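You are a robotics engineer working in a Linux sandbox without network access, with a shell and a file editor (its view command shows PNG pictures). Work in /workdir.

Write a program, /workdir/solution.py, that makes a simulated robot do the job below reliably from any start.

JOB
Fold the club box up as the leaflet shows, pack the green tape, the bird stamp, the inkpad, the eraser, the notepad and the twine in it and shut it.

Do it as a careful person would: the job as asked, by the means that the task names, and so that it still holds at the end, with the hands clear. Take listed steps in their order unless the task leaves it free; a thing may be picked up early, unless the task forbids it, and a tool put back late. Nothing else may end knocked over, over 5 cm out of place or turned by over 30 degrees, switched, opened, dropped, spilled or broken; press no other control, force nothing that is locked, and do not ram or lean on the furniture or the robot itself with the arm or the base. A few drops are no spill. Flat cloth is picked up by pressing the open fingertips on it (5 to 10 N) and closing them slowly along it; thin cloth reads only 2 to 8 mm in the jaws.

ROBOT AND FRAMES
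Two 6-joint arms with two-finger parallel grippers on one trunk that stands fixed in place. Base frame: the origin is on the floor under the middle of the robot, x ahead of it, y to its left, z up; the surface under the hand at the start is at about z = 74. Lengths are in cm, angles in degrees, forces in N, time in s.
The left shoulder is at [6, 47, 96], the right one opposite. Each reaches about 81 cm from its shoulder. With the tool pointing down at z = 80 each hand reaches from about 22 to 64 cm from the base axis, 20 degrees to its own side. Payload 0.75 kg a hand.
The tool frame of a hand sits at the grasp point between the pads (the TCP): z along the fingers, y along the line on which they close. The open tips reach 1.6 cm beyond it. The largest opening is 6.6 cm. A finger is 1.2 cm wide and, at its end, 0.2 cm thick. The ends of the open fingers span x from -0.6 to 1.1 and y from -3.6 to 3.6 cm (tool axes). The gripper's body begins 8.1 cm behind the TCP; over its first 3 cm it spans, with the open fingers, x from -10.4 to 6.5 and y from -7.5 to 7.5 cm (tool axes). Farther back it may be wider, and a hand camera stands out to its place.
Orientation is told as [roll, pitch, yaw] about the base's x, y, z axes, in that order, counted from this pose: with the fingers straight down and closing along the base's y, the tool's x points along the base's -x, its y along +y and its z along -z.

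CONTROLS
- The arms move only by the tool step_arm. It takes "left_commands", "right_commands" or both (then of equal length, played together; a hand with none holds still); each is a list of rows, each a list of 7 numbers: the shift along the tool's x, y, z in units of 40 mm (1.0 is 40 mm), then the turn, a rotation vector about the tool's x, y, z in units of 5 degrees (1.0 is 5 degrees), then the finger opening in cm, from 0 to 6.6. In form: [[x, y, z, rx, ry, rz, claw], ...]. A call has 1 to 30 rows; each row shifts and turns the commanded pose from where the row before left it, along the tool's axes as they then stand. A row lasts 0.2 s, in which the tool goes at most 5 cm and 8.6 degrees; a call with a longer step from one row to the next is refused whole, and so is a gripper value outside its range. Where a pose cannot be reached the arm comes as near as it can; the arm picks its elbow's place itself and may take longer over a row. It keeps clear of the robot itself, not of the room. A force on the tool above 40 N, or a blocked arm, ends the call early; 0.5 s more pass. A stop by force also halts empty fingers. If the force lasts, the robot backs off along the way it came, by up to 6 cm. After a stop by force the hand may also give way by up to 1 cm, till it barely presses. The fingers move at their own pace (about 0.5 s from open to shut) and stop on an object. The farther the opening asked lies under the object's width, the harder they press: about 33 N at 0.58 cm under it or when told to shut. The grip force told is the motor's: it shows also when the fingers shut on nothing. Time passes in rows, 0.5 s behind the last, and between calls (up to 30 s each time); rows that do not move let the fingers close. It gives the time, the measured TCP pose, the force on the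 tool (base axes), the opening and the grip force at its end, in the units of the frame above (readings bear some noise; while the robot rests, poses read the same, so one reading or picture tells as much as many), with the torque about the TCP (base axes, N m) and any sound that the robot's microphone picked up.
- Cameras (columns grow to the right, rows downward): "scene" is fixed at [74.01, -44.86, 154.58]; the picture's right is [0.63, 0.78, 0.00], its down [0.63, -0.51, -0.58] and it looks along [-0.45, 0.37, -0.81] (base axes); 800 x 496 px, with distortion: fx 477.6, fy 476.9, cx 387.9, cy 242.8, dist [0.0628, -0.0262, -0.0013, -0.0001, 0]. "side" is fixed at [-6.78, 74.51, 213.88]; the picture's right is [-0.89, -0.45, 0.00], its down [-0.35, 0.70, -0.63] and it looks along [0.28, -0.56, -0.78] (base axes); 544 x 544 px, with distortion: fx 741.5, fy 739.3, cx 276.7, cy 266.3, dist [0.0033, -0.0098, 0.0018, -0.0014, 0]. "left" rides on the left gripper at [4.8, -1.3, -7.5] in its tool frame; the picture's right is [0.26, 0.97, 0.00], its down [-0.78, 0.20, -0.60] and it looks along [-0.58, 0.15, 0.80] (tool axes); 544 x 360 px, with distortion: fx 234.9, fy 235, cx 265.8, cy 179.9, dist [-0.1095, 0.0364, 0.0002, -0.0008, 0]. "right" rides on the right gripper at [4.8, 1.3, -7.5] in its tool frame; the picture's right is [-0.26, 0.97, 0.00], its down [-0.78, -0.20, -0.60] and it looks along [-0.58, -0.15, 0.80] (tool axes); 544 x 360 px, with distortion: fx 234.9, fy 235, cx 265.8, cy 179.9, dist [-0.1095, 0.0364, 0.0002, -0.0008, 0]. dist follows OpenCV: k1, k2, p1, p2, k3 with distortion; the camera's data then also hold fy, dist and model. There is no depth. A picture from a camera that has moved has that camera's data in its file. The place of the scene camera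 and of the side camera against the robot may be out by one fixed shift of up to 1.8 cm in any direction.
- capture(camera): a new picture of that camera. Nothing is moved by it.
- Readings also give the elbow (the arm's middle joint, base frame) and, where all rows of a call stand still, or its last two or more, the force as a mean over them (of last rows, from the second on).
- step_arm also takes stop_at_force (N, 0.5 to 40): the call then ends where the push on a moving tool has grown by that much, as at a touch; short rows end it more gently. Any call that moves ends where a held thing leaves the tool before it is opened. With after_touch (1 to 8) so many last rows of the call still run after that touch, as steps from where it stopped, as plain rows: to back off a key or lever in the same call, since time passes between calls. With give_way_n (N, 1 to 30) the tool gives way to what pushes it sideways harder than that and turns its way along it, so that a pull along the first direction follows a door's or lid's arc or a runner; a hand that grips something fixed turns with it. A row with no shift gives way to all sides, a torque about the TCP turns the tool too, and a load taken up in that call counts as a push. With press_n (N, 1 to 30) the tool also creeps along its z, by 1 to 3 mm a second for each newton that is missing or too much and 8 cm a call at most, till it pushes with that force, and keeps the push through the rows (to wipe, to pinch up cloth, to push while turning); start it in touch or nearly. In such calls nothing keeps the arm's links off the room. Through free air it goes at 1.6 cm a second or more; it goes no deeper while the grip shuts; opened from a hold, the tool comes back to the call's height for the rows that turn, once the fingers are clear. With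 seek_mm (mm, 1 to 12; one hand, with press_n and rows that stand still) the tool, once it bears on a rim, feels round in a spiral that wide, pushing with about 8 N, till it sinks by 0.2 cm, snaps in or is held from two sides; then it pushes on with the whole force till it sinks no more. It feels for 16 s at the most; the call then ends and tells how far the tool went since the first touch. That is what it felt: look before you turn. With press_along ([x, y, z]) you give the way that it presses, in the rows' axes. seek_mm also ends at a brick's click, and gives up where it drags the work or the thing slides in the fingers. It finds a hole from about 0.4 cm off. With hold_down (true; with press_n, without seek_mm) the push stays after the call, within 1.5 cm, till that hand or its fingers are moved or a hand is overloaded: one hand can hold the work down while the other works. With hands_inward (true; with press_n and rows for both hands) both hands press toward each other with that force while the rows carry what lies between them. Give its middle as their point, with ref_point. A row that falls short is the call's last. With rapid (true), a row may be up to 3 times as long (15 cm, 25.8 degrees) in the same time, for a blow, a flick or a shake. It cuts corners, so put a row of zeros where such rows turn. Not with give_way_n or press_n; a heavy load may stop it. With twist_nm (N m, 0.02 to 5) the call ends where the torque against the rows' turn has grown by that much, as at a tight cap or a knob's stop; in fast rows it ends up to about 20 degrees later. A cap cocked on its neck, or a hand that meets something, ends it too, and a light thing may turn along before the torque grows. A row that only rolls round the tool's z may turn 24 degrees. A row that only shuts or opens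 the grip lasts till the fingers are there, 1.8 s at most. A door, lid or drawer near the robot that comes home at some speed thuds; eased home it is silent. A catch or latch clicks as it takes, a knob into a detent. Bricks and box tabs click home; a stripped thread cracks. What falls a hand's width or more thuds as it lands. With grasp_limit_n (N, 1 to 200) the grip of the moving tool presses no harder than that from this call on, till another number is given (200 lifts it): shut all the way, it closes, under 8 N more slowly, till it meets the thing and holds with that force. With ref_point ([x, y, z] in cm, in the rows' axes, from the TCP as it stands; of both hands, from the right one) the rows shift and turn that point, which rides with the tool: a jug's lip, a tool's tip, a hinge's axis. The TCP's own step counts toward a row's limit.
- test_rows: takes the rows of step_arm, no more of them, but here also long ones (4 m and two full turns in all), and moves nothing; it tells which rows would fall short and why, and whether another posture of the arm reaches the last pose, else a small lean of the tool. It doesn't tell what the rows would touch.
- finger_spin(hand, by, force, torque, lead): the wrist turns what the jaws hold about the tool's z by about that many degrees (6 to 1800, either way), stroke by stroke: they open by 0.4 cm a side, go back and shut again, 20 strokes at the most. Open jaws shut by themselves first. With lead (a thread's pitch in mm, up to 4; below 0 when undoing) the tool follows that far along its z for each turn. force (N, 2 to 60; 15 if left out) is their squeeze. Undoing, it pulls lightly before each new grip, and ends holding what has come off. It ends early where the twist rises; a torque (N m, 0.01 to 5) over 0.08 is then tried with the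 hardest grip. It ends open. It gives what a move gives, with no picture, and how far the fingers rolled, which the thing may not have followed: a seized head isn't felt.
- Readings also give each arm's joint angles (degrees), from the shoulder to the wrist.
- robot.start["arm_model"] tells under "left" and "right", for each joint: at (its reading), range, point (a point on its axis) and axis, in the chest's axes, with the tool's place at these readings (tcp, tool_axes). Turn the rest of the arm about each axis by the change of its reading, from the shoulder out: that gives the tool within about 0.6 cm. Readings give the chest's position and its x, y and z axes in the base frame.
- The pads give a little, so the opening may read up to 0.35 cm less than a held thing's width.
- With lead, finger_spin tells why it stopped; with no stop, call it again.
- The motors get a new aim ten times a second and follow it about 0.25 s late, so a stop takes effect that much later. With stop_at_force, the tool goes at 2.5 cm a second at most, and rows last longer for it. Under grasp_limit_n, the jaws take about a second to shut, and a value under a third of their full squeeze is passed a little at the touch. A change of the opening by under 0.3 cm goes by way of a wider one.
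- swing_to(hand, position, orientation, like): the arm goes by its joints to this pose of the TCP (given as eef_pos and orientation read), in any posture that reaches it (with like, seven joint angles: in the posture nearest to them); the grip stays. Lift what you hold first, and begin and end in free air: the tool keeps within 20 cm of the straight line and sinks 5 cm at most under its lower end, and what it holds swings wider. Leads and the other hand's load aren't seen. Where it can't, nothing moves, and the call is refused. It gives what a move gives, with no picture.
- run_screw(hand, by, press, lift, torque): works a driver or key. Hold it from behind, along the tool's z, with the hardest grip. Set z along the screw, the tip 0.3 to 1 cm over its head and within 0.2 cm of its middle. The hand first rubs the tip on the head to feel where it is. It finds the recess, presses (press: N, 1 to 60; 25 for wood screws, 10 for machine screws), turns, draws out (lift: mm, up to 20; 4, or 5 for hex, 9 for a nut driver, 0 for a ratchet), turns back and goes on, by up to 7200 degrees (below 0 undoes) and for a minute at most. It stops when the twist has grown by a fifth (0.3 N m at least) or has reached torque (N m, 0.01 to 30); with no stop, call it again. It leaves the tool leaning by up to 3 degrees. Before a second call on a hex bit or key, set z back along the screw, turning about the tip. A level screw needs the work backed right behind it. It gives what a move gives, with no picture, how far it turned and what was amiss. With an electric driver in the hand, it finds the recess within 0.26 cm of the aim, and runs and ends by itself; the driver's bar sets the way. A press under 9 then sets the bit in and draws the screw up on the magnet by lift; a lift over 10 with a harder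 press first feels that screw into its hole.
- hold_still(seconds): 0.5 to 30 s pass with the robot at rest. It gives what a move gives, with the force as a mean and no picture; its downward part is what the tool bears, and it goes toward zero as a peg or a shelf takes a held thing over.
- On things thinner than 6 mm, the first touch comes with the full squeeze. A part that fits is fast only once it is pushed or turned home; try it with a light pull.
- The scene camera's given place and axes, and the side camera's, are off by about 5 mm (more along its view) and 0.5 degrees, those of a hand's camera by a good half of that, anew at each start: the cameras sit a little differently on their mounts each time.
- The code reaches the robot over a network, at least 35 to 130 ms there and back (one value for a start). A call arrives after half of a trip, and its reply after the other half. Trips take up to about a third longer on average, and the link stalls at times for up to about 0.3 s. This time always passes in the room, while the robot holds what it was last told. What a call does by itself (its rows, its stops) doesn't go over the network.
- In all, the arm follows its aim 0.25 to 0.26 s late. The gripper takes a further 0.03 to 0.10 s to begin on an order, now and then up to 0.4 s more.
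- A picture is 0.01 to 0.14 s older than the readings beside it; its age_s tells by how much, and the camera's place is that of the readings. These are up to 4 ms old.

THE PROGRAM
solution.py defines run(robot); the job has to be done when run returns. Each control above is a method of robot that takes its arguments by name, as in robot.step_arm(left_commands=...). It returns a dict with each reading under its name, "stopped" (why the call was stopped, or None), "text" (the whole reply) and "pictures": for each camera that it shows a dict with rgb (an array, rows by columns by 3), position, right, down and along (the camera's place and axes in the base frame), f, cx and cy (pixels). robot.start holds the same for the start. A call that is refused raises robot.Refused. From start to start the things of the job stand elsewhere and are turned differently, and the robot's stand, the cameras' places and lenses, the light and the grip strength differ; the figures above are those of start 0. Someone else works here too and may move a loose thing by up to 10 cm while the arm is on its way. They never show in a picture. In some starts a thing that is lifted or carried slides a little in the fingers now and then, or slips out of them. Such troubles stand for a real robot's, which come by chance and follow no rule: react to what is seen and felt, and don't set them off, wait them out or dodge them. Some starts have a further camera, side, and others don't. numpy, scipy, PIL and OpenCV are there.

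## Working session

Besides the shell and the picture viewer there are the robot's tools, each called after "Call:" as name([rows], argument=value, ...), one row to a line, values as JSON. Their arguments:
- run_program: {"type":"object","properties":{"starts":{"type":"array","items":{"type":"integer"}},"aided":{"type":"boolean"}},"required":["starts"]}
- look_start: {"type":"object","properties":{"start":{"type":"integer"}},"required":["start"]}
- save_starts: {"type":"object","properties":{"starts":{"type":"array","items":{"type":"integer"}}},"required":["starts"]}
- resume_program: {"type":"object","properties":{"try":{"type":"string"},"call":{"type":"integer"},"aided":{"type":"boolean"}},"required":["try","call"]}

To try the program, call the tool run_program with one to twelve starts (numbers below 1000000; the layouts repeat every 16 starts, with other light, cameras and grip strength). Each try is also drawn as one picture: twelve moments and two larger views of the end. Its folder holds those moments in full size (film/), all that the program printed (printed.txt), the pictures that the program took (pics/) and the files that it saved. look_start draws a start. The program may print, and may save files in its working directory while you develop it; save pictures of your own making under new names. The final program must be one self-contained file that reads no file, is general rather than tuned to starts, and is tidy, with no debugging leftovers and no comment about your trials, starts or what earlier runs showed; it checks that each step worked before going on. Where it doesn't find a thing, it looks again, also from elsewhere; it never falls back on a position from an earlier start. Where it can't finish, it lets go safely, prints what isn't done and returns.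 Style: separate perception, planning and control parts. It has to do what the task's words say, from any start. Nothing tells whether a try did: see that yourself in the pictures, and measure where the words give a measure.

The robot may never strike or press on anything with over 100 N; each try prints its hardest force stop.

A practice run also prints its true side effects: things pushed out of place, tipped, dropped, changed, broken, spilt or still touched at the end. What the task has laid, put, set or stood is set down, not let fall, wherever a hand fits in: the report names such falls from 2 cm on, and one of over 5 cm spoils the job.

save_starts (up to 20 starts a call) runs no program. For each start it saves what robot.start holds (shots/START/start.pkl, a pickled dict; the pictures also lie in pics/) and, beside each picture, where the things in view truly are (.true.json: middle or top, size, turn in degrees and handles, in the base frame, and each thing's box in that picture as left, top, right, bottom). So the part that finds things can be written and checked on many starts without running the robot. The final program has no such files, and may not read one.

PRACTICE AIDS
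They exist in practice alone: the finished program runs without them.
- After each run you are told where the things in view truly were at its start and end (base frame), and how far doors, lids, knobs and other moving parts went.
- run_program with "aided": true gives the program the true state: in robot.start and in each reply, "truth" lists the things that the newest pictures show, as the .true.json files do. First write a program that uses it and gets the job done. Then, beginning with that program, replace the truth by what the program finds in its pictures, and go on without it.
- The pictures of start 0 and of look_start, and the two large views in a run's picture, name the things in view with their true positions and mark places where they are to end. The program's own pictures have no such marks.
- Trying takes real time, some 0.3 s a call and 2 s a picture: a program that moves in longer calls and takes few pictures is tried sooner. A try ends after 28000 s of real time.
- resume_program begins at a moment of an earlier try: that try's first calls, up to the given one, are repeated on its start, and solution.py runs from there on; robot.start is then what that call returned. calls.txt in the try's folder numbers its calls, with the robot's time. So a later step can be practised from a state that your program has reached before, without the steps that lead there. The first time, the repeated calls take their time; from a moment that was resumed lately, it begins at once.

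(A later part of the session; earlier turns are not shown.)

View /workdir/m059.png

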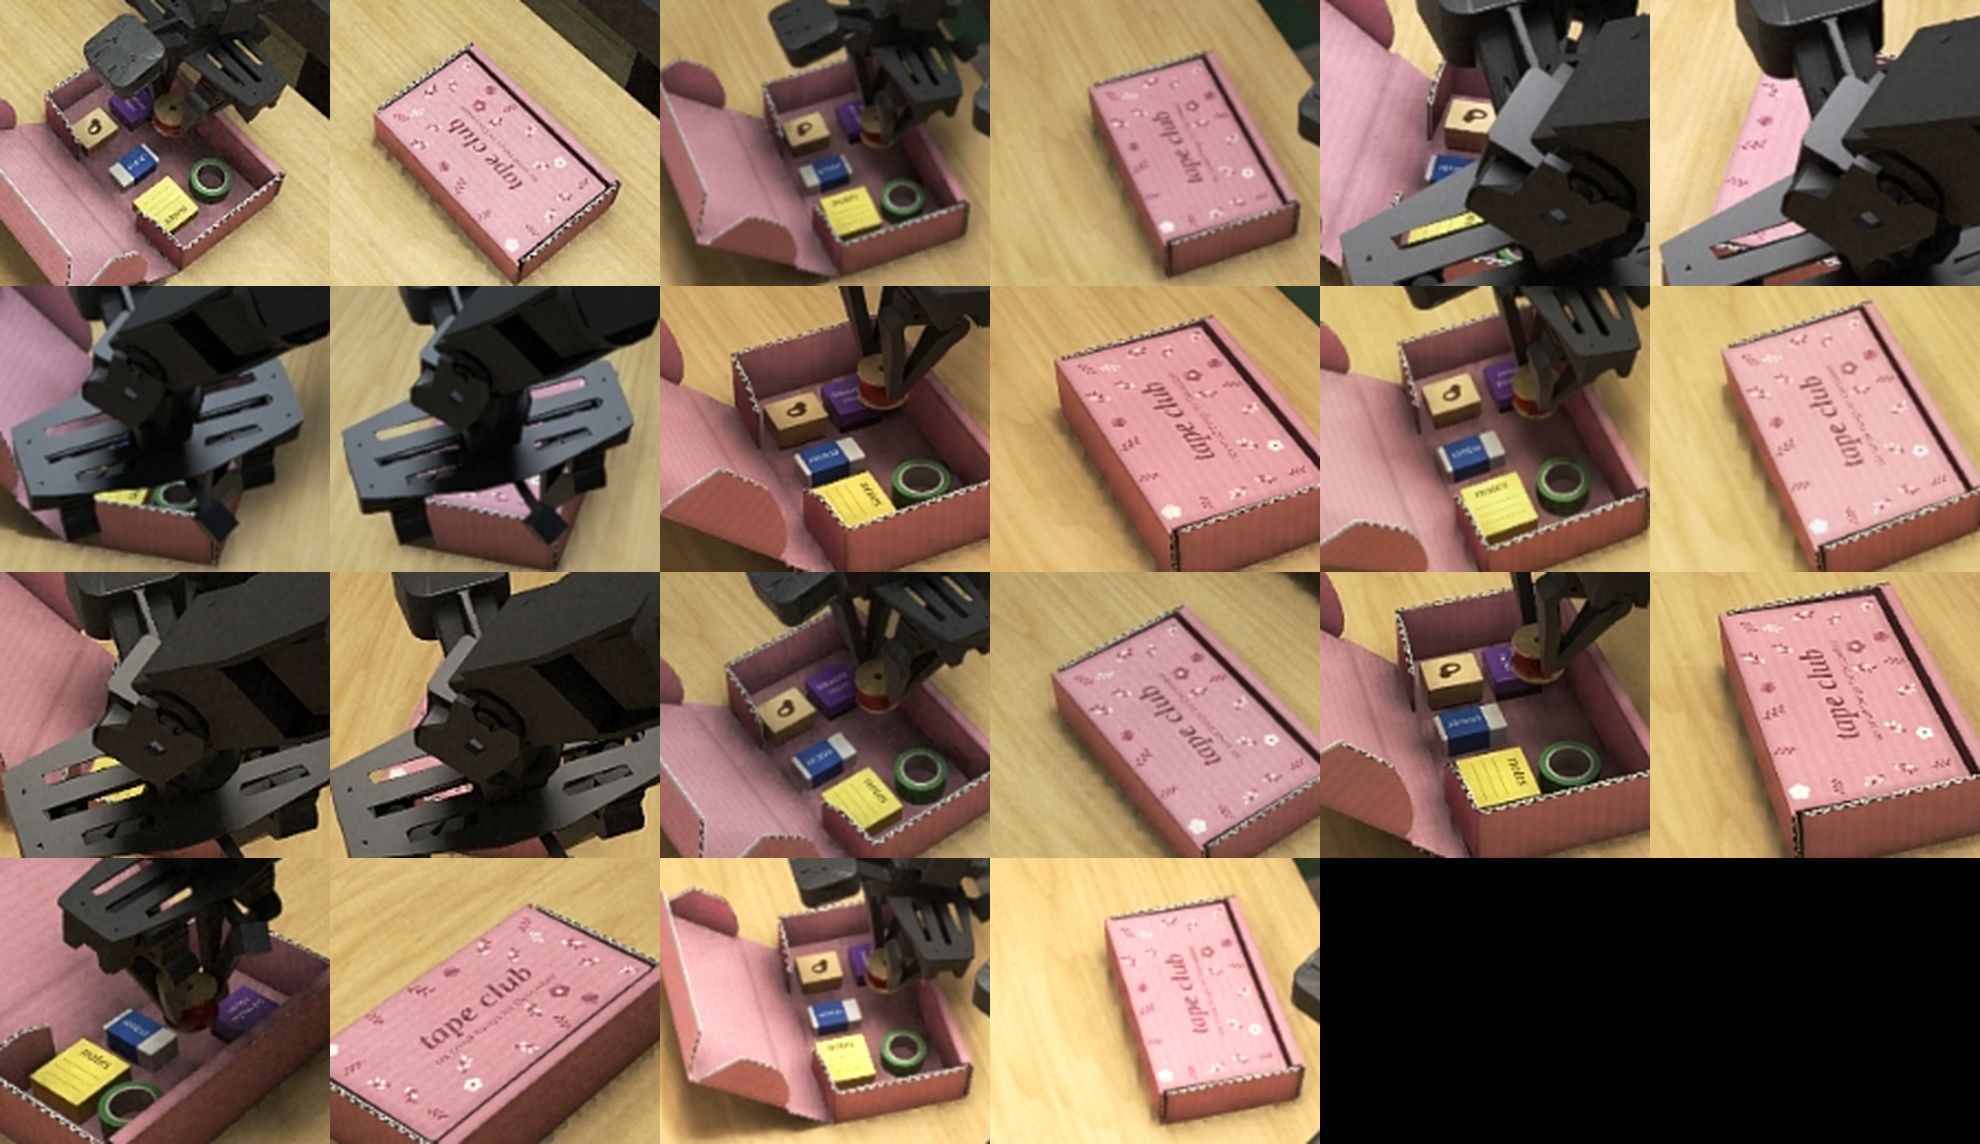

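Call:
run_program(starts=[416,417,418,419,421,423,424,426,427,428,429,431], aided=false)

```text
start 416: the program ran to its end; ended at 1158 s after 743 calls; force stops 0; side effects: none; picture: runs/060_start416/film.png
truly, at the start (base frame, cm): club box middle [39.0, -12.1, 74.1], turned -84.0 degrees; green tape middle [31.0, 9.5, 74.9], turned -33.0 degrees; club box inside top [39.2, -12.0, 74.3], turned -84.0 degrees; bird stamp middle [36.7, -41.3, 75.0], turned 105.0 degrees; inkpad middle [48.3, -32.4, 74.9], turned 150.0 degrees; eraser middle [43.7, 7.7, 74.8], turned 138.0 degrees; notepad middle [51.2, 19.7, 74.8], turned -13.0 degrees; twine middle [48.1, -43.7, 75.0], turned -168.0 degrees; club box left side middle [37.8, -0.7, 74.1], turned to 0.0 degrees (shut 90.0, open 0.0); club box left front ear middle [29.7, -1.6, 74.1], turned to -0.0 degrees (shut 90.0, open 0.0); club box left back ear middle [45.6, 0.1, 74.1], turned to 0.0 degrees (shut 90.0, open 0.0); club box right side middle [40.2, -23.4, 74.1], turned to 0.0 degrees (shut 90.0, open 0.0); club box right front ear middle [32.1, -24.2, 74.1], turned to -0.0 degrees (shut 90.0, open 0.0); club box front wall middle [31.1, -12.9, 74.1], turned to -0.0 degrees (shut 90.0, open 0.0); club box wall top middle [28.5, -13.2, 74.1], turned to -0.0 degrees (shut 90.0, open 0.0); club box back wall middle [46.9, -11.2, 74.1], turned to -0.0 degrees (shut 90.0, open 0.0)
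truly, at the end (base frame, cm): club box middle [34.8, -1.8, 74.1], turned -93.0 degrees; purple bead middle [34.9, 31.3, 76.1], turned -90.0 degrees; club box left side middle [35.3, 7.4, 76.4], turned to 89.8 degrees (shut 90.0, open 0.0); club box left lid wing middle [35.8, 6.9, 76.8], turned to 89.8 degrees (shut 90.0, open 0.0); gold spacer middle [39.9, 31.3, 75.7], turned -90.0 degrees; club box left front ear middle [29.9, 4.8, 76.4], turned to 89.6 degrees (shut 90.0, open 0.0); end ball middle [34.9, 36.0, 76.0], turned -90.0 degrees; dotted bead middle [44.9, 31.3, 76.2], turned -90.0 degrees; pink bead middle [39.9, 36.0, 76.1], turned -90.0 degrees; bead board middle [39.9, 36.0, 74.9], turned -90.0 degrees; club box wall top middle [29.5, -1.5, 78.7], turned to 88.9 degrees (shut 90.0, open 0.0); gold spacer middle [34.9, 40.7, 75.7], turned -90.0 degrees; club box lid middle [35.5, -1.8, 78.4], turned to 95.0 degrees (shut 90.0, open 0.0); club box inner wall middle [29.9, -1.5, 76.5], turned to 90.2 degrees (shut 90.0, open 0.0); club box lid flap middle [30.3, -1.5, 76.4], turned to 84.6 degrees (shut 90.0, open 0.0); club box front wall middle [29.2, -1.4, 76.4], turned to 89.3 degrees (shut 90.0, open 0.0)
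truly, parts that move: club box left side turns from 90 (shut) to 0 (open) degrees: 0 at the start, 0 to 151.8 on the way, 89.8 at the end; club box left front ear turns from 90 (shut) to 0 (open) degrees: -0 at the start, -48.7 to 152 on the way, 89.6 at the end; club box left back ear turns from 90 (shut) to 0 (open) degrees: 0 at the start, -48.7 to 147.5 on the way, 85.1 at the end; club box right side turns from 90 (shut) to 0 (open) degrees: 0 at the start, 0 to 144.5 on the way, 89.8 at the end; club box right front ear turns from 90 (shut) to 0 (open) degrees: -0 at the start, -23.3 to 149.1 on the way, 89.6 at the end; club box front wall turns from 90 (shut) to 0 (open) degrees: -0 at the start, -1.9 to 91 on the way, 89.3 at the end; club box wall top turns from 90 (shut) to 0 (open) degrees: -0 at the start, -0 to 98.7 on the way, 88.9 at the end; club box back wall turns from 90 (shut) to 0 (open) degrees: -0 at the start, -2 to 87.2 on the way, 87.2 at the end
The box is folded, packed and shut.

start 417: the program ran to its end; ended at 1203 s after 784 calls; force stops 0; side effects: none; picture: runs/060_start417/film.png
truly, at the start (base frame, cm): club box middle [39.4, -15.0, 74.1], turned -106.0 degrees; green tape middle [27.2, 18.0, 74.9], turned -89.0 degrees; club box inside top [39.6, -15.1, 74.3], turned -106.0 degrees; bird stamp middle [42.1, -39.7, 75.0], turned -136.0 degrees; inkpad middle [56.8, -36.7, 74.9], turned -69.0 degrees; eraser middle [53.7, -2.2, 74.8], turned -85.0 degrees; notepad middle [39.2, 13.6, 74.8], turned 123.0 degrees; twine middle [50.1, -42.9, 75.0], turned 4.0 degrees; club box right side middle [36.2, -26.0, 74.1], turned to 0.0 degrees (shut 90.0, open 0.0); club box right back ear middle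 [43.8, -28.2, 74.1], turned to 0.0 degrees (shut 90.0, open 0.0); club box right front ear middle [28.4, -23.7, 74.1], turned to -0.0 degrees (shut 90.0, open 0.0); club box right lid wing middle [51.5, -29.3, 74.1], turned to 0.0 degrees (shut 90.0, open 0.0); club box back wall middle [47.0, -17.3, 74.1], turned to -0.0 degrees (shut 90.0, open 0.0); club box left front ear middle [34.8, -1.8, 74.1], turned to -0.0 degrees (shut 90.0, open 0.0); club box front wall middle [31.8, -12.8, 74.1], turned to -0.0 degrees (shut 90.0, open 0.0); club box wall top middle [29.3, -12.1, 74.1], turned to -0.0 degrees (shut 90.0, open 0.0)
truly, at the end (base frame, cm): club box middle [34.5, -1.7, 74.1], turned -93.0 degrees; purple bead middle [34.9, 26.3, 76.1], turned -90.0 degrees; gold spacer middle [39.9, 26.3, 75.7], turned -90.0 degrees; end ball middle [34.9, 31.0, 76.0], turned -90.0 degrees; pink bead middle [39.9, 31.0, 76.1], turned -90.0 degrees; club box left side middle [34.9, 7.4, 76.4], turned to 89.8 degrees (shut 90.0, open 0.0); club box left lid wing middle [35.4, 7.0, 76.8], turned to 87.6 degrees (shut 90.0, open 0.0); dotted bead middle [44.9, 26.3, 76.2], turned -90.0 degrees; bead board middle [39.9, 31.0, 74.9], turned -90.0 degrees; gold spacer middle [34.9, 35.7, 75.7], turned -90.0 degrees; club box left front ear middle [29.4, 4.8, 76.4], turned to 89.6 degrees (shut 90.0, open 0.0); club box left back ear middle [40.1, 4.7, 76.4], turned to 89.4 degrees (shut 90.0, open 0.0); club box wall top middle [29.1, -1.5, 78.7], turned to 90.1 degrees (shut 90.0, open 0.0); club box right side middle [34.1, -10.9, 76.4], turned to 89.8 degrees (shut 90.0, open 0.0); club box lid middle [35.2, -1.7, 78.4], turned to 95.2 degrees (shut 90.0, open 0.0);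 club box inner wall middle [29.5, -1.5, 76.4], turned to 89.0 degrees (shut 90.0, open 0.0)
truly, parts that move: club box right side turns from 90 (shut) to 0 (open) degrees: 0 at the start, 0 to 147.2 on the way, 89.8 at the end; club box right back ear turns from 90 (shut) to 0 (open) degrees: 0 at the start, -29.9 to 148.8 on the way, 86.9 at the end; club box right front ear turns from 90 (shut) to 0 (open) degrees: -0 at the start, -30 to 149.9 on the way, 89.6 at the end; club box right lid wing turns from 90 (shut) to 0 (open) degrees: 0 at the start, -0.1 to 150.5 on the way, 87.8 at the end; club box back wall turns from 90 (shut) to 0 (open) degrees: -0 at the start, -1.8 to 87.6 on the way, 87.2 at the end; club box left front ear turns from 90 (shut) to 0 (open) degrees: -0 at the start, -32.4 to 149.8 on the way, 89.6 at the end; club box front wall turns from 90 (shut) to 0 (open) degrees: -0 at the start, -0.1 to 90.8 on the way, 89.3 at the end; club box wall top turns from 90 (shut) to 0 (open) degrees: -0 at the start, -0 to 98.6 on the way, 90.1 at the end
the lid did not come down
The box is folded, packed and shut.

start 418: the program ran to its end; ended at 1088 s after 726 calls; force stops 0; side effects: none; picture: runs/060_start418/film.png
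truly, at the start (base frame, cm): club box middle [36.7, -8.5, 74.1], turned -104.0 degrees; green tape middle [36.2, 25.2, 74.9], turned -126.0 degrees; club box inside top [36.9, -8.6, 74.3], turned -104.0 degrees; bird stamp middle [63.0, -23.0, 75.0], turned -40.0 degrees; inkpad middle [41.0, -43.4, 74.9], turned -116.0 degrees; eraser middle [43.9, 12.5, 74.8], turned 114.0 degrees; notepad middle [31.8, 16.0, 74.8], turned 148.0 degrees; twine middle [27.1, -26.2, 75.0], turned 97.0 degrees; club box right lid wing middle [49.4, -22.2, 74.1], turned to 0.0 degrees (shut 90.0, open 0.0); club box right back ear middle [41.7, -21.5, 74.1], turned to 0.0 degrees (shut 90.0, open 0.0); club box right side middle [34.0, -19.6, 74.1], turned to 0.0 degrees (shut 90.0, open 0.0); club box lid middle [51.6, -12.1, 74.1], turned to -0.0 degrees (shut 90.0, open 0.0); club box back wall middle [44.4, -10.4, 74.1], turned to -0.0 degrees (shut 90.0, open 0.0); club box left front ear middle [31.4, 4.5, 74.1], turned to -0.0 degrees (shut 90.0, open 0.0); club box left side middle [39.4, 2.6, 74.1], turned to 0.0 degrees (shut 90.0, open 0.0); club box lid flap middle [58.4, -13.8, 74.1], turned to 0.0 degrees (shut 90.0, open 0.0)
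truly, at the end (base frame, cm): purple bead middle [34.9, 31.3, 76.1], turned -90.0 degrees; gold spacer middle [39.9, 31.3, 75.7], turned -90.0 degrees; club box left side middle [34.9, 7.4, 76.4], turned to 89.8 degrees (shut 90.0, open 0.0); club box left lid wing middle [35.4, 6.9, 76.8], turned to 89.9 degrees (shut 90.0, open 0.0); end ball middle [34.9, 36.0, 76.0], turned -90.0 degrees; club box left front ear middle [29.5, 4.7, 76.4], turned to 89.6 degrees (shut 90.0, open 0.0); dotted bead middle [44.9, 31.3, 76.2], turned -90.0 degrees; pink bead middle [39.9, 36.0, 76.1], turned -90.0 degrees; bead board middle [39.9, 36.0, 74.9], turned -90.0 degrees; gold spacer middle [34.9, 40.7, 75.7], turned -90.0 degrees; green bead middle [39.9, 40.7, 76.1], turned -90.0 degrees; club box wall top middle [29.3, -1.6, 78.7], turned to 88.5 degrees (shut 90.0, open 0.0); club box right side middle [34.3, -10.9, 76.4], turned to 89.8 degrees (shut 90.0, open 0.0); club box lid middle [35.3, -1.8, 78.4], turned to 94.9 degrees (shut 90.0, open 0.0); club box right lid wing middle [34.8, -10.5, 76.8], turned to 88.5 degrees (shut 90.0, open 0.0); club box inner wall middle [29.6, -1.6, 76.5], turned to 90.5 degrees (shut 90.0, open 0.0)
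truly, parts that move: club box right lid wing turns from 90 (shut) to 0 (open) degrees: 0 at the start, 0 to 152.3 on the way, 88.5 at the end; club box right back ear turns from 90 (shut) to 0 (open) degrees: 0 at the start, -27.9 to 147.4 on the way, 85.8 at the end; club box right side turns from 90 (shut) to 0 (open) degrees: 0 at the start, 0 to 146.6 on the way, 89.8 at the end; club box lid turns from 90 (shut) to 0 (open) degrees: -0 at the start, -0.3 to 94.9 on the way, 94.9 at the end; club box back wall turns from 90 (shut) to 0 (open) degrees: -0 at the start, -1.8 to 89.2 on the way, 89.2 at the end; club box left front ear turns from 90 (shut) to 0 (open) degrees: -0 at the start, -30.5 to 148.7 on the way, 89.6 at the end; club box left side turns from 90 (shut) to 0 (open) degrees: 0 at the start, 0 to 147.2 on the way, 89.8 at the end; club box lid flap turns from 90 (shut) to 0 (open) degrees: 0 at the start, 0 to 118.4 on the way, 84.6 at the end
The box is folded, packed and shut.

start 419: the program ran to its end; ended at 1179 s after 769 calls; force stops 0; side effects: none; picture: runs/060_start419/film.png
truly, at the start (base frame, cm): club box middle [44.7, -16.8, 74.1], turned -119.0 degrees; green tape middle [41.9, 14.7, 74.9], turned -13.0 degrees; club box inside top [44.8, -16.8, 74.3], turned -119.0 degrees; bird stamp middle [31.2, -34.5, 75.0], turned 81.0 degrees; inkpad middle [53.2, -45.5, 74.9], turned -59.0 degrees; eraser middle [59.7, 6.8, 74.8], turned 67.0 degrees; notepad middle [41.5, 6.4, 74.8], turned 36.0 degrees; twine middle [29.4, -39.8, 75.0], turned -89.0 degrees; club box right side middle [39.1, -26.7, 74.1], turned to 0.0 degrees (shut 90.0, open 0.0); club box right back ear middle [46.0, -30.5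, 74.1], turned to 0.0 degrees (shut 90.0, open 0.0); club box right front ear middle [32.0, -22.7, 74.1], turned to -0.0 degrees (shut 90.0, open 0.0); club box right lid wing middle [53.2, -33.4, 74.1], turned to 0.0 degrees (shut 90.0, open 0.0); club box back wall middle [51.6, -20.6, 74.1], turned to -0.0 degrees (shut 90.0, open 0.0); club box front wall middle [37.8, -12.9, 74.1], turned to -0.0 degrees (shut 90.0, open 0.0); club box wall top middle [35.5, -11.6, 74.1], turned to -0.0 degrees (shut 90.0, open 0.0); club box lid middle [58.1, -24.3, 74.1], turned to -0.0 degrees (shut 90.0, open 0.0)
truly, at the end (base frame, cm): club box middle [35.1, -2.9, 74.1], turned -97.0 degrees; club box inside top [35.2, -2.9, 74.3], turned -97.0 degrees; purple bead middle [39.9, 21.3, 76.1], turned -90.0 degrees; end ball middle [39.9, 26.0, 76.0], turned -90.0 degrees; gold spacer middle [44.9, 21.3, 75.7], turned -90.0 degrees; gold spacer middle [39.9, 30.7, 75.7], turned -90.0 degrees; pink bead middle [44.9, 26.0, 76.1], turned -90.0 degrees; club box left side middle [36.1, 6.3, 76.4], turned to 89.7 degrees (shut 90.0, open 0.0); club box left lid wing middle [36.6, 5.8, 76.8], turned to 88.2 degrees (shut 90.0, open 0.0); bead board middle [44.9, 26.0, 74.9], turned -90.0 degrees; green bead middle [44.9, 30.7, 76.1], turned -90.0 degrees; club box left front ear middle [30.5, 4.0, 76.4], turned to 89.6 degrees (shut 90.0, open 0.0); dotted bead middle [49.9, 21.3, 76.2], turned -90.0 degrees; club box left back ear middle [41.1, 3.1, 76.4], turned to 89.4 degrees (shut 90.0, open 0.0); yellow bead middle [49.9, 30.7, 76.1], turned -90.0 degrees; club box right side middle [34.0, -12.0, 76.4], turned to 89.7 degrees (shut 90.0, open 0.0)
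truly, parts that move: club box right side turns from 90 (shut) to 0 (open) degrees: 0 at the start, 0 to 149.7 on the way, 89.7 at the end; club box right back ear turns from 90 (shut) to 0 (open) degrees: 0 at the start, -40.5 to 150.6 on the way, 86.9 at the end; club box right front ear turns from 90 (shut) to 0 (open) degrees: -0 at the start, -40.6 to 150 on the way, 89.7 at the end; club box right lid wing turns from 90 (shut) to 0 (open) degrees: 0 at the start, 0 to 153.5 on the way, 88.5 at the end; club box back wall turns from 90 (shut) to 0 (open) degrees: -0 at the start, -2.6 to 87.4 on the way, 87.4 at the end; club box front wall turns from 90 (shut) to 0 (open) degrees: -0 at the start, -1.2 to 90.8 on the way, 89.3 at the end; club box wall top turns from 90 (shut) to 0 (open) degrees: -0 at the start, -0 to 98.6 on the way, 90.4 at the end; club box lid turns from 90 (shut) to 0 (open) degrees: -0 at the start, -0.4 to 95.2 on the way, 95.2 at the end
the bird stamp was missed
The box is folded, packed and shut.

start 421: the program ran to its end; ended at 1376 s after 889 calls; force stops 0; side effects: none; picture: runs/060_start421/film.png
truly, at the start (base frame, cm): club box middle [34.8, -8.9, 74.1], turned -97.0 degrees; green tape middle [51.4, 9.8, 74.9], turned 176.0 degrees; club box inside top [34.9, -8.9, 74.3], turned -97.0 degrees; bird stamp middle [48.2, -32.4, 75.0], turned -174.0 degrees; inkpad middle [33.7, -33.4, 74.9], turned -136.0 degrees; eraser middle [32.4, 21.2, 74.8], turned -60.0 degrees; notepad middle [61.3, 8.1, 74.8], turned -108.0 degrees; twine middle [30.8, -27.5, 75.0], turned -108.0 degrees; club box right back ear middle [41.2, -21.2, 74.1], turned to 0.0 degrees (shut 90.0, open 0.0); club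 box right side middle [33.4, -20.3, 74.1], turned to 0.0 degrees (shut 90.0, open 0.0); club box left side middle [36.1, 2.4, 74.1], turned to 0.0 degrees (shut 90.0, open 0.0); club box left front ear middle [28.0, 3.4, 74.1], turned to -0.0 degrees (shut 90.0, open 0.0); club box right lid wing middle [49.0, -21.0, 74.1], turned to 0.0 degrees (shut 90.0, open 0.0); club box left back ear middle [43.9, 1.5, 74.1], turned to 0.0 degrees (shut 90.0, open 0.0); club box right front ear middle [25.3, -19.3, 74.1], turned to -0.0 degrees (shut 90.0, open 0.0); club box front wall middle [26.9, -8.0, 74.1], turned to -0.0 degrees (shut 90.0, open 0.0)
truly, at the end (base frame, cm): club box middle [35.6, -1.3, 74.1], turned -93.0 degrees; purple bead middle [34.9, 31.3, 76.1], turned -90.0 degrees; club box left side middle [36.0, 7.8, 76.4], turned to 89.8 degrees (shut 90.0, open 0.0); club box left lid wing middle [36.5, 7.4, 76.8], turned to 88.4 degrees (shut 90.0, open 0.0); gold spacer middle [39.9, 31.3, 75.7], turned -90.0 degrees; club box left front ear middle [30.5, 5.2, 76.4], turned to 89.6 degrees (shut 90.0, open 0.0); end ball middle [34.9, 36.0, 76.0], turned -90.0 degrees; dotted bead middle [44.9, 31.3, 76.2], turned -90.0 degrees; pink bead middle [39.9, 36.0, 76.1], turned -90.0 degrees; bead board middle [39.9, 36.0, 74.9], turned -90.0 degrees; club box wall top middle [30.2, -1.1, 78.7], turned to 88.4 degrees (shut 90.0, open 0.0); club box lid middle [36.3, -1.3, 78.4], turned to 95.0 degrees (shut 90.0, open 0.0); gold spacer middle [34.9, 40.7, 75.7], turned -90.0 degrees; club box lid flap middle [31.1, -1.1, 76.4], turned to 84.6 degrees (shut 90.0, open 0.0); club box front wall middle [29.9, -1.1, 76.4], turned to 89.3 degrees (shut 90.0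, open 0.0); green bead middle [39.9, 40.7, 76.1], turned -90.0 degrees
truly, parts that move: club box right back ear turns from 90 (shut) to 0 (open) degrees: 0 at the start, -35 to 149.1 on the way, 85.4 at the end; club box right side turns from 90 (shut) to 0 (open) degrees: 0 at the start, 0 to 148.3 on the way, 89.8 at the end; club box left side turns from 90 (shut) to 0 (open) degrees: 0 at the start, 0 to 148.5 on the way, 89.8 at the end; club box left front ear turns from 90 (shut) to 0 (open) degrees: -0 at the start, -35.9 to 148.8 on the way, 89.6 at the end; club box right lid wing turns from 90 (shut) to 0 (open) degrees: 0 at the start, -0.1 to 151.1 on the way, 87.6 at the end; club box left back ear turns from 90 (shut) to 0 (open) degrees: 0 at the start, -35.9 to 148.7 on the way, 89.4 at the end; club box right front ear turns from 90 (shut) to 0 (open) degrees: -0 at the start, -35.1 to 149.2 on the way, 89.6 at the end; club box front wall turns from 90 (shut) to 0 (open) degrees: -0 at the start, -1.7 to 90.8 on the way, 89.3 at the end
the notepad cannot be reached
the notepad cannot be reached
The box is folded, packed and shut.

start 423: the program ran to its end; ended at 1144 s after 756 calls; force stops 0; side effects: none; picture: runs/060_start423/film.png
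truly, at the start (base frame, cm): club box middle [38.6, -14.7, 74.1], turned -86.0 degrees; green tape middle [46.0, 13.3, 74.9], turned -177.0 degrees; club box inside top [38.8, -14.7, 74.3], turned -86.0 degrees; bird stamp middle [40.9, -43.0, 75.0], turned -156.0 degrees; inkpad middle [27.1, -32.6, 74.9], turned 142.0 degrees; eraser middle [48.3, 3.7, 74.8], turned -11.0 degrees; notepad middle [35.8, 17.1, 74.8], turned 13.0 degrees; twine middle [44.3, -35.2, 75.0], turned 142.0 degrees; club box right side middle [39.4, -26.1, 74.1], turned to 0.0 degrees (shut 90.0, open 0.0); club box right front ear middle [31.2, -26.6, 74.1], turned to -0.0 degrees (shut 90.0, open 0.0); club box left side middle [37.8, -3.3, 74.1], turned to 0.0 degrees (shut 90.0, open 0.0); club box left front ear middle [29.7, -3.9, 74.1], turned to -0.0 degrees (shut 90.0, open 0.0); club box right back ear middle [47.2, -25.5, 74.1], turned to 0.0 degrees (shut 90.0, open 0.0); club box left back ear middle [45.7, -2.8, 74.1], turned to 0.0 degrees (shut 90.0, open 0.0); club box front wall middle [30.7, -15.2, 74.1], turned to -0.0 degrees (shut 90.0, open 0.0); club box right lid wing middle [54.8, -23.9, 74.1], turned to 0.0 degrees (shut 90.0, open 0.0)
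truly, at the end (base frame, cm): club box inside top [35.6, -1.3, 74.3], turned -91.0 degrees; purple bead middle [34.9, 26.3, 76.1], turned -90.0 degrees; gold spacer middle [39.9, 26.3, 75.7], turned -90.0 degrees; club box left side middle [35.5, 7.9, 76.4], turned to 89.8 degrees (shut 90.0, open 0.0); club box left lid wing middle [36.1, 7.5, 76.8], turned to 88.1 degrees (shut 90.0, open 0.0); pink bead middle [39.9, 31.0, 76.1], turned -90.0 degrees; dotted bead middle [44.9, 26.3, 76.2], turned -90.0 degrees; club box left front ear middle [30.2, 5.1, 76.4], turned to 89.6 degrees (shut 90.0, open 0.0); bead board middle [39.9, 31.0, 74.9], turned -90.0 degrees; club box wall top middle [30.1, -1.2, 78.7], turned to 78.3 degrees (shut 90.0, open 0.0); yellow bead middle [44.9, 35.7, 76.1], turned -90.0 degrees; club box lid middle [36.2, -1.3, 78.4], turned to 95.0 degrees (shut 90.0, open 0.0); club box inner wall middle [30.5, -1.2, 76.6], turned to 100.6 degrees (shut 90.0, open 0.0); club box lid flap middle [30.9, -1.2, 76.4], turned to 84.6 degrees (shut 90.0, open 0.0); club box front wall middle [29.8, -1.2, 76.4], turned to 89.5 degrees (shut 90.0, open 0.0); club box right side middle [35.4, -10.4, 76.4], turned to 89.8 degrees (shut 90.0, open 0.0)
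truly, parts that move: club box right side turns from 90 (shut) to 0 (open) degrees: 0 at the start, 0 to 148 on the way, 89.8 at the end; club box right front ear turns from 90 (shut) to 0 (open) degrees: -0 at the start, -33.6 to 149.8 on the way, 89.6 at the end; club box left side turns from 90 (shut) to 0 (open) degrees: 0 at the start, 0 to 146.9 on the way, 89.8 at the end; club box left front ear turns from 90 (shut) to 0 (open) degrees: -0 at the start, -28.8 to 149.7 on the way, 89.6 at the end; club box right back ear turns from 90 (shut) to 0 (open) degrees: 0 at the start, -33.5 to 149.8 on the way, 86.2 at the end; club box left back ear turns from 90 (shut) to 0 (open) degrees: 0 at the start, -28.8 to 148.8 on the way, 89.4 at the end; club box front wall turns from 90 (shut) to 0 (open) degrees: -0 at the start, -0.1 to 91.5 on the way, 89.5 at the end; club box right lid wing turns from 90 (shut) to 0 (open) degrees: 0 at the start, 0 to 151 on the way, 88.1 at the end
the notepad was missed
The box is folded, packed and shut.

start 424: the program ran to its end; ended at 1746 s after 1170 calls; force stops 0; side effects: none; picture: runs/060_start424/film.png
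truly, at the start (base frame, cm): club box middle [30.3, -8.1, 74.1], turned -113.0 degrees; green tape middle [32.2, 14.7, 74.9], turned 78.0 degrees; club box inside top [30.5, -8.1, 74.3], turned -113.0 degrees; bird stamp middle [51.4, -30.9, 75.0], turned -29.0 degrees; inkpad middle [41.9, -32.1, 74.9], turned 135.0 degrees; eraser middle [56.0, 7.7, 74.8], turned 61.0 degrees; notepad middle [34.7, 21.4, 74.8], turned -169.0 degrees; twine middle [28.9, -33.6, 75.0], turned -124.0 degrees; club box right lid wing middle [40.7, -23.7, 74.1], turned to 0.0 degrees (shut 90.0, open 0.0); club box right back ear middle [33.1, -21.6, 74.1], turned to 0.0 degrees (shut 90.0, open 0.0); club box left side middle [34.8, 2.4, 74.1], turned to 0.0 degrees (shut 90.0, open 0.0); club box lid middle [44.4, -14.1, 74.1], turned to -0.0 degrees (shut 90.0, open 0.0); club box left back ear middle [42.0, -0.7, 74.1], turned to 0.0 degrees (shut 90.0, open 0.0); club box left front ear middle [27.2, 5.6, 74.1], turned to -0.0 degrees (shut 90.0, open 0.0); club box lid flap middle [50.8, -16.8, 74.1], turned to 0.0 degrees (shut 90.0, open 0.0); club box back wall middle [37.6, -11.2, 74.1], turned to -0.0 degrees (shut 90.0, open 0.0)
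truly, at the end (base frame, cm): club box middle [35.3, -1.6, 74.1], turned -93.0 degrees; twine middle [21.7, -39.0, 75.0], turned -112.0 degrees; purple bead middle [29.9, 31.3, 76.1], turned -90.0 degrees; gold spacer middle [34.9, 31.3, 75.7], turned -90.0 degrees; club box left side middle [35.8, 7.6, 76.4], turned to 89.8 degrees (shut 90.0, open 0.0); club box left lid wing middle [36.3, 7.1, 76.9], turned to 87.9 degrees (shut 90.0, open 0.0); dotted bead middle [39.9, 31.3, 76.2], turned -90.0 degrees; club box left front ear middle [30.3, 5.0, 76.4], turned to 89.6 degrees (shut 90.0, open 0.0); end ball middle [29.9, 36.0, 76.0], turned -90.0 degrees; pink bead middle [34.9, 36.0, 76.1], turned -90.0 degrees; bead board middle [34.9, 36.0, 74.9], turned -90.0 degrees; club box left back ear middle [41.0, 4.7, 76.4], turned to 89.4 degrees (shut 90.0, open 0.0); club box wall top middle [29.9, -1.2, 78.7], turned to 90.3 degrees (shut 90.0, open 0.0); green bead middle [34.9, 40.7, 76.1], turned -90.0 degrees; gold spacer middle [29.9, 40.7, 75.7], turned -90.0 degrees; club box lid middle [36.0, -1.6, 78.5], turned to 94.4 degrees (shut 90.0, open 0.0)
truly, parts that move: club box right lid wing turns from 90 (shut) to 0 (open) degrees: 0 at the start, -0.1 to 150.7 on the way, 87.9 at the end; club box right back ear turns from 90 (shut) to 0 (open) degrees: 0 at the start, -30.7 to 147.9 on the way, 85.2 at the end; club box left side turns from 90 (shut) to 0 (open) degrees: 0 at the start, 0 to 150.4 on the way, 89.8 at the end; club box lid turns from 90 (shut) to 0 (open) degrees: -0 at the start, -0.5 to 94.4 on the way, 94.4 at the end; club box left back ear turns from 90 (shut) to 0 (open) degrees: 0 at the start, -43.4 to 148.1 on the way, 89.4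 at the end; club box left front ear turns from 90 (shut) to 0 (open) degrees: -0 at the start, -43.5 to 148.9 on the way, 89.6 at the end; club box lid flap turns from 90 (shut) to 0 (open) degrees: 0 at the start, 0 to 115.7 on the way, 85.1 at the end; club box back wall turns from 90 (shut) to 0 (open) degrees: -0 at the start, -1.4 to 87.1 on the way, 87.1 at the end
the double wall did not close
the twine was missed
the twine could not be measured
the twine could not be measured
the twine could not be measured
the twine cannot be reached
the twine cannot be reached
The box is folded, packed and shut.

start 426: the program ran to its end; ended at 1333 s after 913 calls; force stops 0; side effects: none; picture: runs/060_start426/film.png
truly, at the start (base frame, cm): club box middle [44.5, -6.2, 74.1], turned 130.0 degrees; green tape middle [40.5, 20.7, 74.9], turned 104.0 degrees; club box inside top [44.4, -6.3, 74.3], turned 130.0 degrees; bird stamp middle [45.4, -25.8, 75.0], turned -17.0 degrees; inkpad middle [57.2, -20.9, 74.9], turned 136.0 degrees; eraser middle [24.7, 9.4, 74.8], turned -52.0 degrees; notepad middle [34.1, 11.4, 74.8], turned 57.0 degrees; twine middle [55.6, -28.8, 75.0], turned 7.0 degrees; club box right side middle [37.2, 2.6, 74.1], turned to 0.0 degrees (shut 90.0, open 0.0); club box right front ear middle [43.5, 7.8, 74.1], turned to -0.0 degrees (shut 90.0, open 0.0); club box right back ear middle [31.2, -2.4, 74.1], turned to 0.0 degrees (shut 90.0, open 0.0); club box right lid wing middle [26.0, -8.2, 74.1], turned to 0.0 degrees (shut 90.0, open 0.0); club box front wall middle [50.6, -1.1, 74.1], turned to -0.0 degrees (shut 90.0, open 0.0); club box back wall middle [38.5, -11.2, 74.1], turned to -0.0 degrees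 (shut 90.0, open 0.0); club box wall top middle [52.6, 0.6, 74.1], turned to -0.0 degrees (shut 90.0, open 0.0); club box inner wall middle [54.6, 2.2, 74.1], turned to -0.0 degrees (shut 90.0, open 0.0)
truly, at the end (base frame, cm): club box middle [35.8, -1.3, 74.1], turned -91.0 degrees; club box inside top [35.9, -1.3, 74.3], turned -91.0 degrees; purple bead middle [34.9, 31.3, 76.1], turned -90.0 degrees; club box left side middle [35.9, 7.8, 76.4], turned to 89.8 degrees (shut 90.0, open 0.0); club box left lid wing middle [36.4, 7.4, 76.8], turned to 87.6 degrees (shut 90.0, open 0.0); gold spacer middle [39.9, 31.3, 75.7], turned -90.0 degrees; club box left front ear middle [30.5, 5.1, 76.4], turned to 89.6 degrees (shut 90.0, open 0.0); end ball middle [34.9, 36.0, 76.0], turned -90.0 degrees; dotted bead middle [44.9, 31.3, 76.2], turned -90.0 degrees; pink bead middle [39.9, 36.0, 76.1], turned -90.0 degrees; club box left back ear middle [41.2, 5.2, 76.4], turned to 89.4 degrees (shut 90.0, open 0.0); bead board middle [39.9, 36.0, 74.9], turned -90.0 degrees; club box wall top middle [30.4, -1.2, 78.6], turned to 91.3 degrees (shut 90.0, open 0.0); gold spacer middle [34.9, 40.7, 75.7], turned -90.0 degrees; club box lid middle [36.5, -1.3, 78.5], turned to 94.8 degrees (shut 90.0, open 0.0); club box lid flap middle [31.2, -1.2, 76.4], turned to 84.7 degrees (shut 90.0, open 0.0)
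truly, parts that move: club box right side turns from 90 (shut) to 0 (open) degrees: 0 at the start, -0.1 to 146.7 on the way, 89.8 at the end; club box right front ear turns from 90 (shut) to 0 (open) degrees: -0 at the start, -28 to 149.1 on the way, 89.6 at the end; club box right back ear turns from 90 (shut) to 0 (open) degrees: 0 at the start, -27.9 to 149.4 on the way, 87.2 at the end; club box right lid wing turns from 90 (shut) to 0 (open) degrees: 0 at the start, -0.1 to 151.4 on the way, 87.7 at the end; club box front wall turns from 90 (shut) to 0 (open) degrees: -0 at the start, -1.7 to 90.8 on the way, 89.4 at the end; club box back wall turns from 90 (shut) to 0 (open) degrees: -0 at the start, -1.2 to 86.5 on the way, 86.5 at the end; club box wall top turns from 90 (shut) to 0 (open) degrees: -0 at the start, -0 to 98.5 on the way, 91.3 at the end; club box inner wall turns from 90 (shut) to 0 (open) degrees: -0 at the start, -0 to 106.4 on the way, 87.8 at the end
the lid did not come down
The box is folded, packed and shut.

start 427: the program ran to its end; ended at 1390 s after 887 calls; force stops 0; side effects: none; picture: runs/060_start427/film.png
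truly, at the start (base frame, cm): club box middle [41.8, -12.3, 74.1], turned -124.0 degrees; green tape middle [41.2, 9.9, 74.9], turned -56.0 degrees; club box inside top [42.0, -12.4, 74.3], turned -124.0 degrees; bird stamp middle [47.0, -35.9, 75.0], turned 40.0 degrees; inkpad middle [37.0, -28.1, 74.9], turned 131.0 degrees; eraser middle [62.0, 12.9, 74.8], turned 117.0 degrees; notepad middle [58.1, 2.2, 74.8], turned 29.0 degrees; twine middle [66.9, -30.3, 75.0], turned 32.0 degrees; club box inner wall middle [31.1, -4.9, 74.1], turned to -0.0 degrees (shut 90.0, open 0.0); club box wall top middle [33.2, -6.3, 74.1], turned to -0.0 degrees (shut 90.0, open 0.0); club box right back ear middle [41.9, -26.1, 74.1], turned to 0.0 degrees (shut 90.0, open 0.0); club box front wall middle [35.3, -7.8, 74.1], turned to -0.0 degrees (shut 90.0, open 0.0); club box left front ear middle [41.5, 1.8, 74.1], turned to -0.0 degrees (shut 90.0, open 0.0); club box right lid wing middle [48.9, -29.6, 74.1], turned to 0.0 degrees (shut 90.0, open 0.0); club box right side middle [35.4, -21.7, 74.1], turned to 0.0 degrees (shut 90.0, open 0.0); club box right front ear middle [28.7, -17.1, 74.1], turned to -0.0 degrees (shut 90.0, open 0.0)
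truly, at the end (base frame, cm): club box middle [35.1, -1.3, 74.1], turned -94.0 degrees; club box left side middle [35.8, 7.8, 76.4], turned to 89.4 degrees (shut 90.0, open 0.0); club box left lid wing middle [36.3, 7.3, 76.9], turned to 89.5 degrees (shut 90.0, open 0.0); purple bead middle [39.9, 31.3, 76.1], turned -90.0 degrees; club box left front ear middle [30.3, 5.4, 76.4], turned to 89.6 degrees (shut 90.0, open 0.0); gold spacer middle [44.9, 31.3, 75.7], turned -90.0 degrees; end ball middle [39.9, 36.0, 76.0], turned -90.0 degrees; club box wall top middle [29.8, -0.9, 78.7], turned to 88.8 degrees (shut 90.0, open 0.0); pink bead middle [44.9, 36.0, 76.1], turned -90.0 degrees; dotted bead middle [49.9, 31.3, 76.2], turned -90.0 degrees; club box lid middle [35.9, -1.4, 78.5], turned to 94.0 degrees (shut 90.0, open 0.0); bead board middle [44.9, 36.0, 74.9], turned -90.0 degrees; club box lid flap middle [30.6, -1.0, 76.6], turned to 85.6 degrees (shut 90.0, open 0.0); club box front wall middle [29.5, -0.9, 76.4], turned to 89.3 degrees (shut 90.0, open 0.0); club box right side middle [34.4, -10.5, 76.4], turned to 89.4 degrees (shut 90.0, open 0.0); gold spacer middle [39.9, 40.7, 75.7], turned -90.0 degrees
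truly, parts that move: club box inner wall turns from 90 (shut) to 0 (open) degrees: -0 at the start, -0 to 108.1 on the way, 90.3 at the end; club box wall top turns from 90 (shut) to 0 (open) degrees: -0 at the start, -0 to 98.4 on the way, 88.8 at the end; club box right back ear turns from 90 (shut) to 0 (open) degrees: 0 at the start, -27.9 to 146.5 on the way, 85.3 at the end; club box front wall turns from 90 (shut) to 0 (open) degrees: -0 at the start, -1.7 to 90.8 on the way, 89.3 at the end; club box left front ear turns from 90 (shut) to 0 (open) degrees: -0 at the start, -30.8 to 149.1 on the way, 89.6 at the end; club box right lid wing turns from 90 (shut) to 0 (open) degrees: 0 at the start, -0.1 to 153.9 on the way, 89.3 at the end; club box right side turns from 90 (shut) to 0 (open) degrees: 0 at the start, 0 to 146.2 on the way, 89.4 at the end; club box right front ear turns from 90 (shut) to 0 (open) degrees: -0 at the start, -27.9 to 149.2 on the way, 89.6 at the end
there is no free way for the inkpad
there is no free way for the inkpad
The box is folded, packed and shut.

start 428: the program ran to its end; ended at 1154 s after 748 calls; force stops 0; side effects: none; picture: runs/060_start428/film.png
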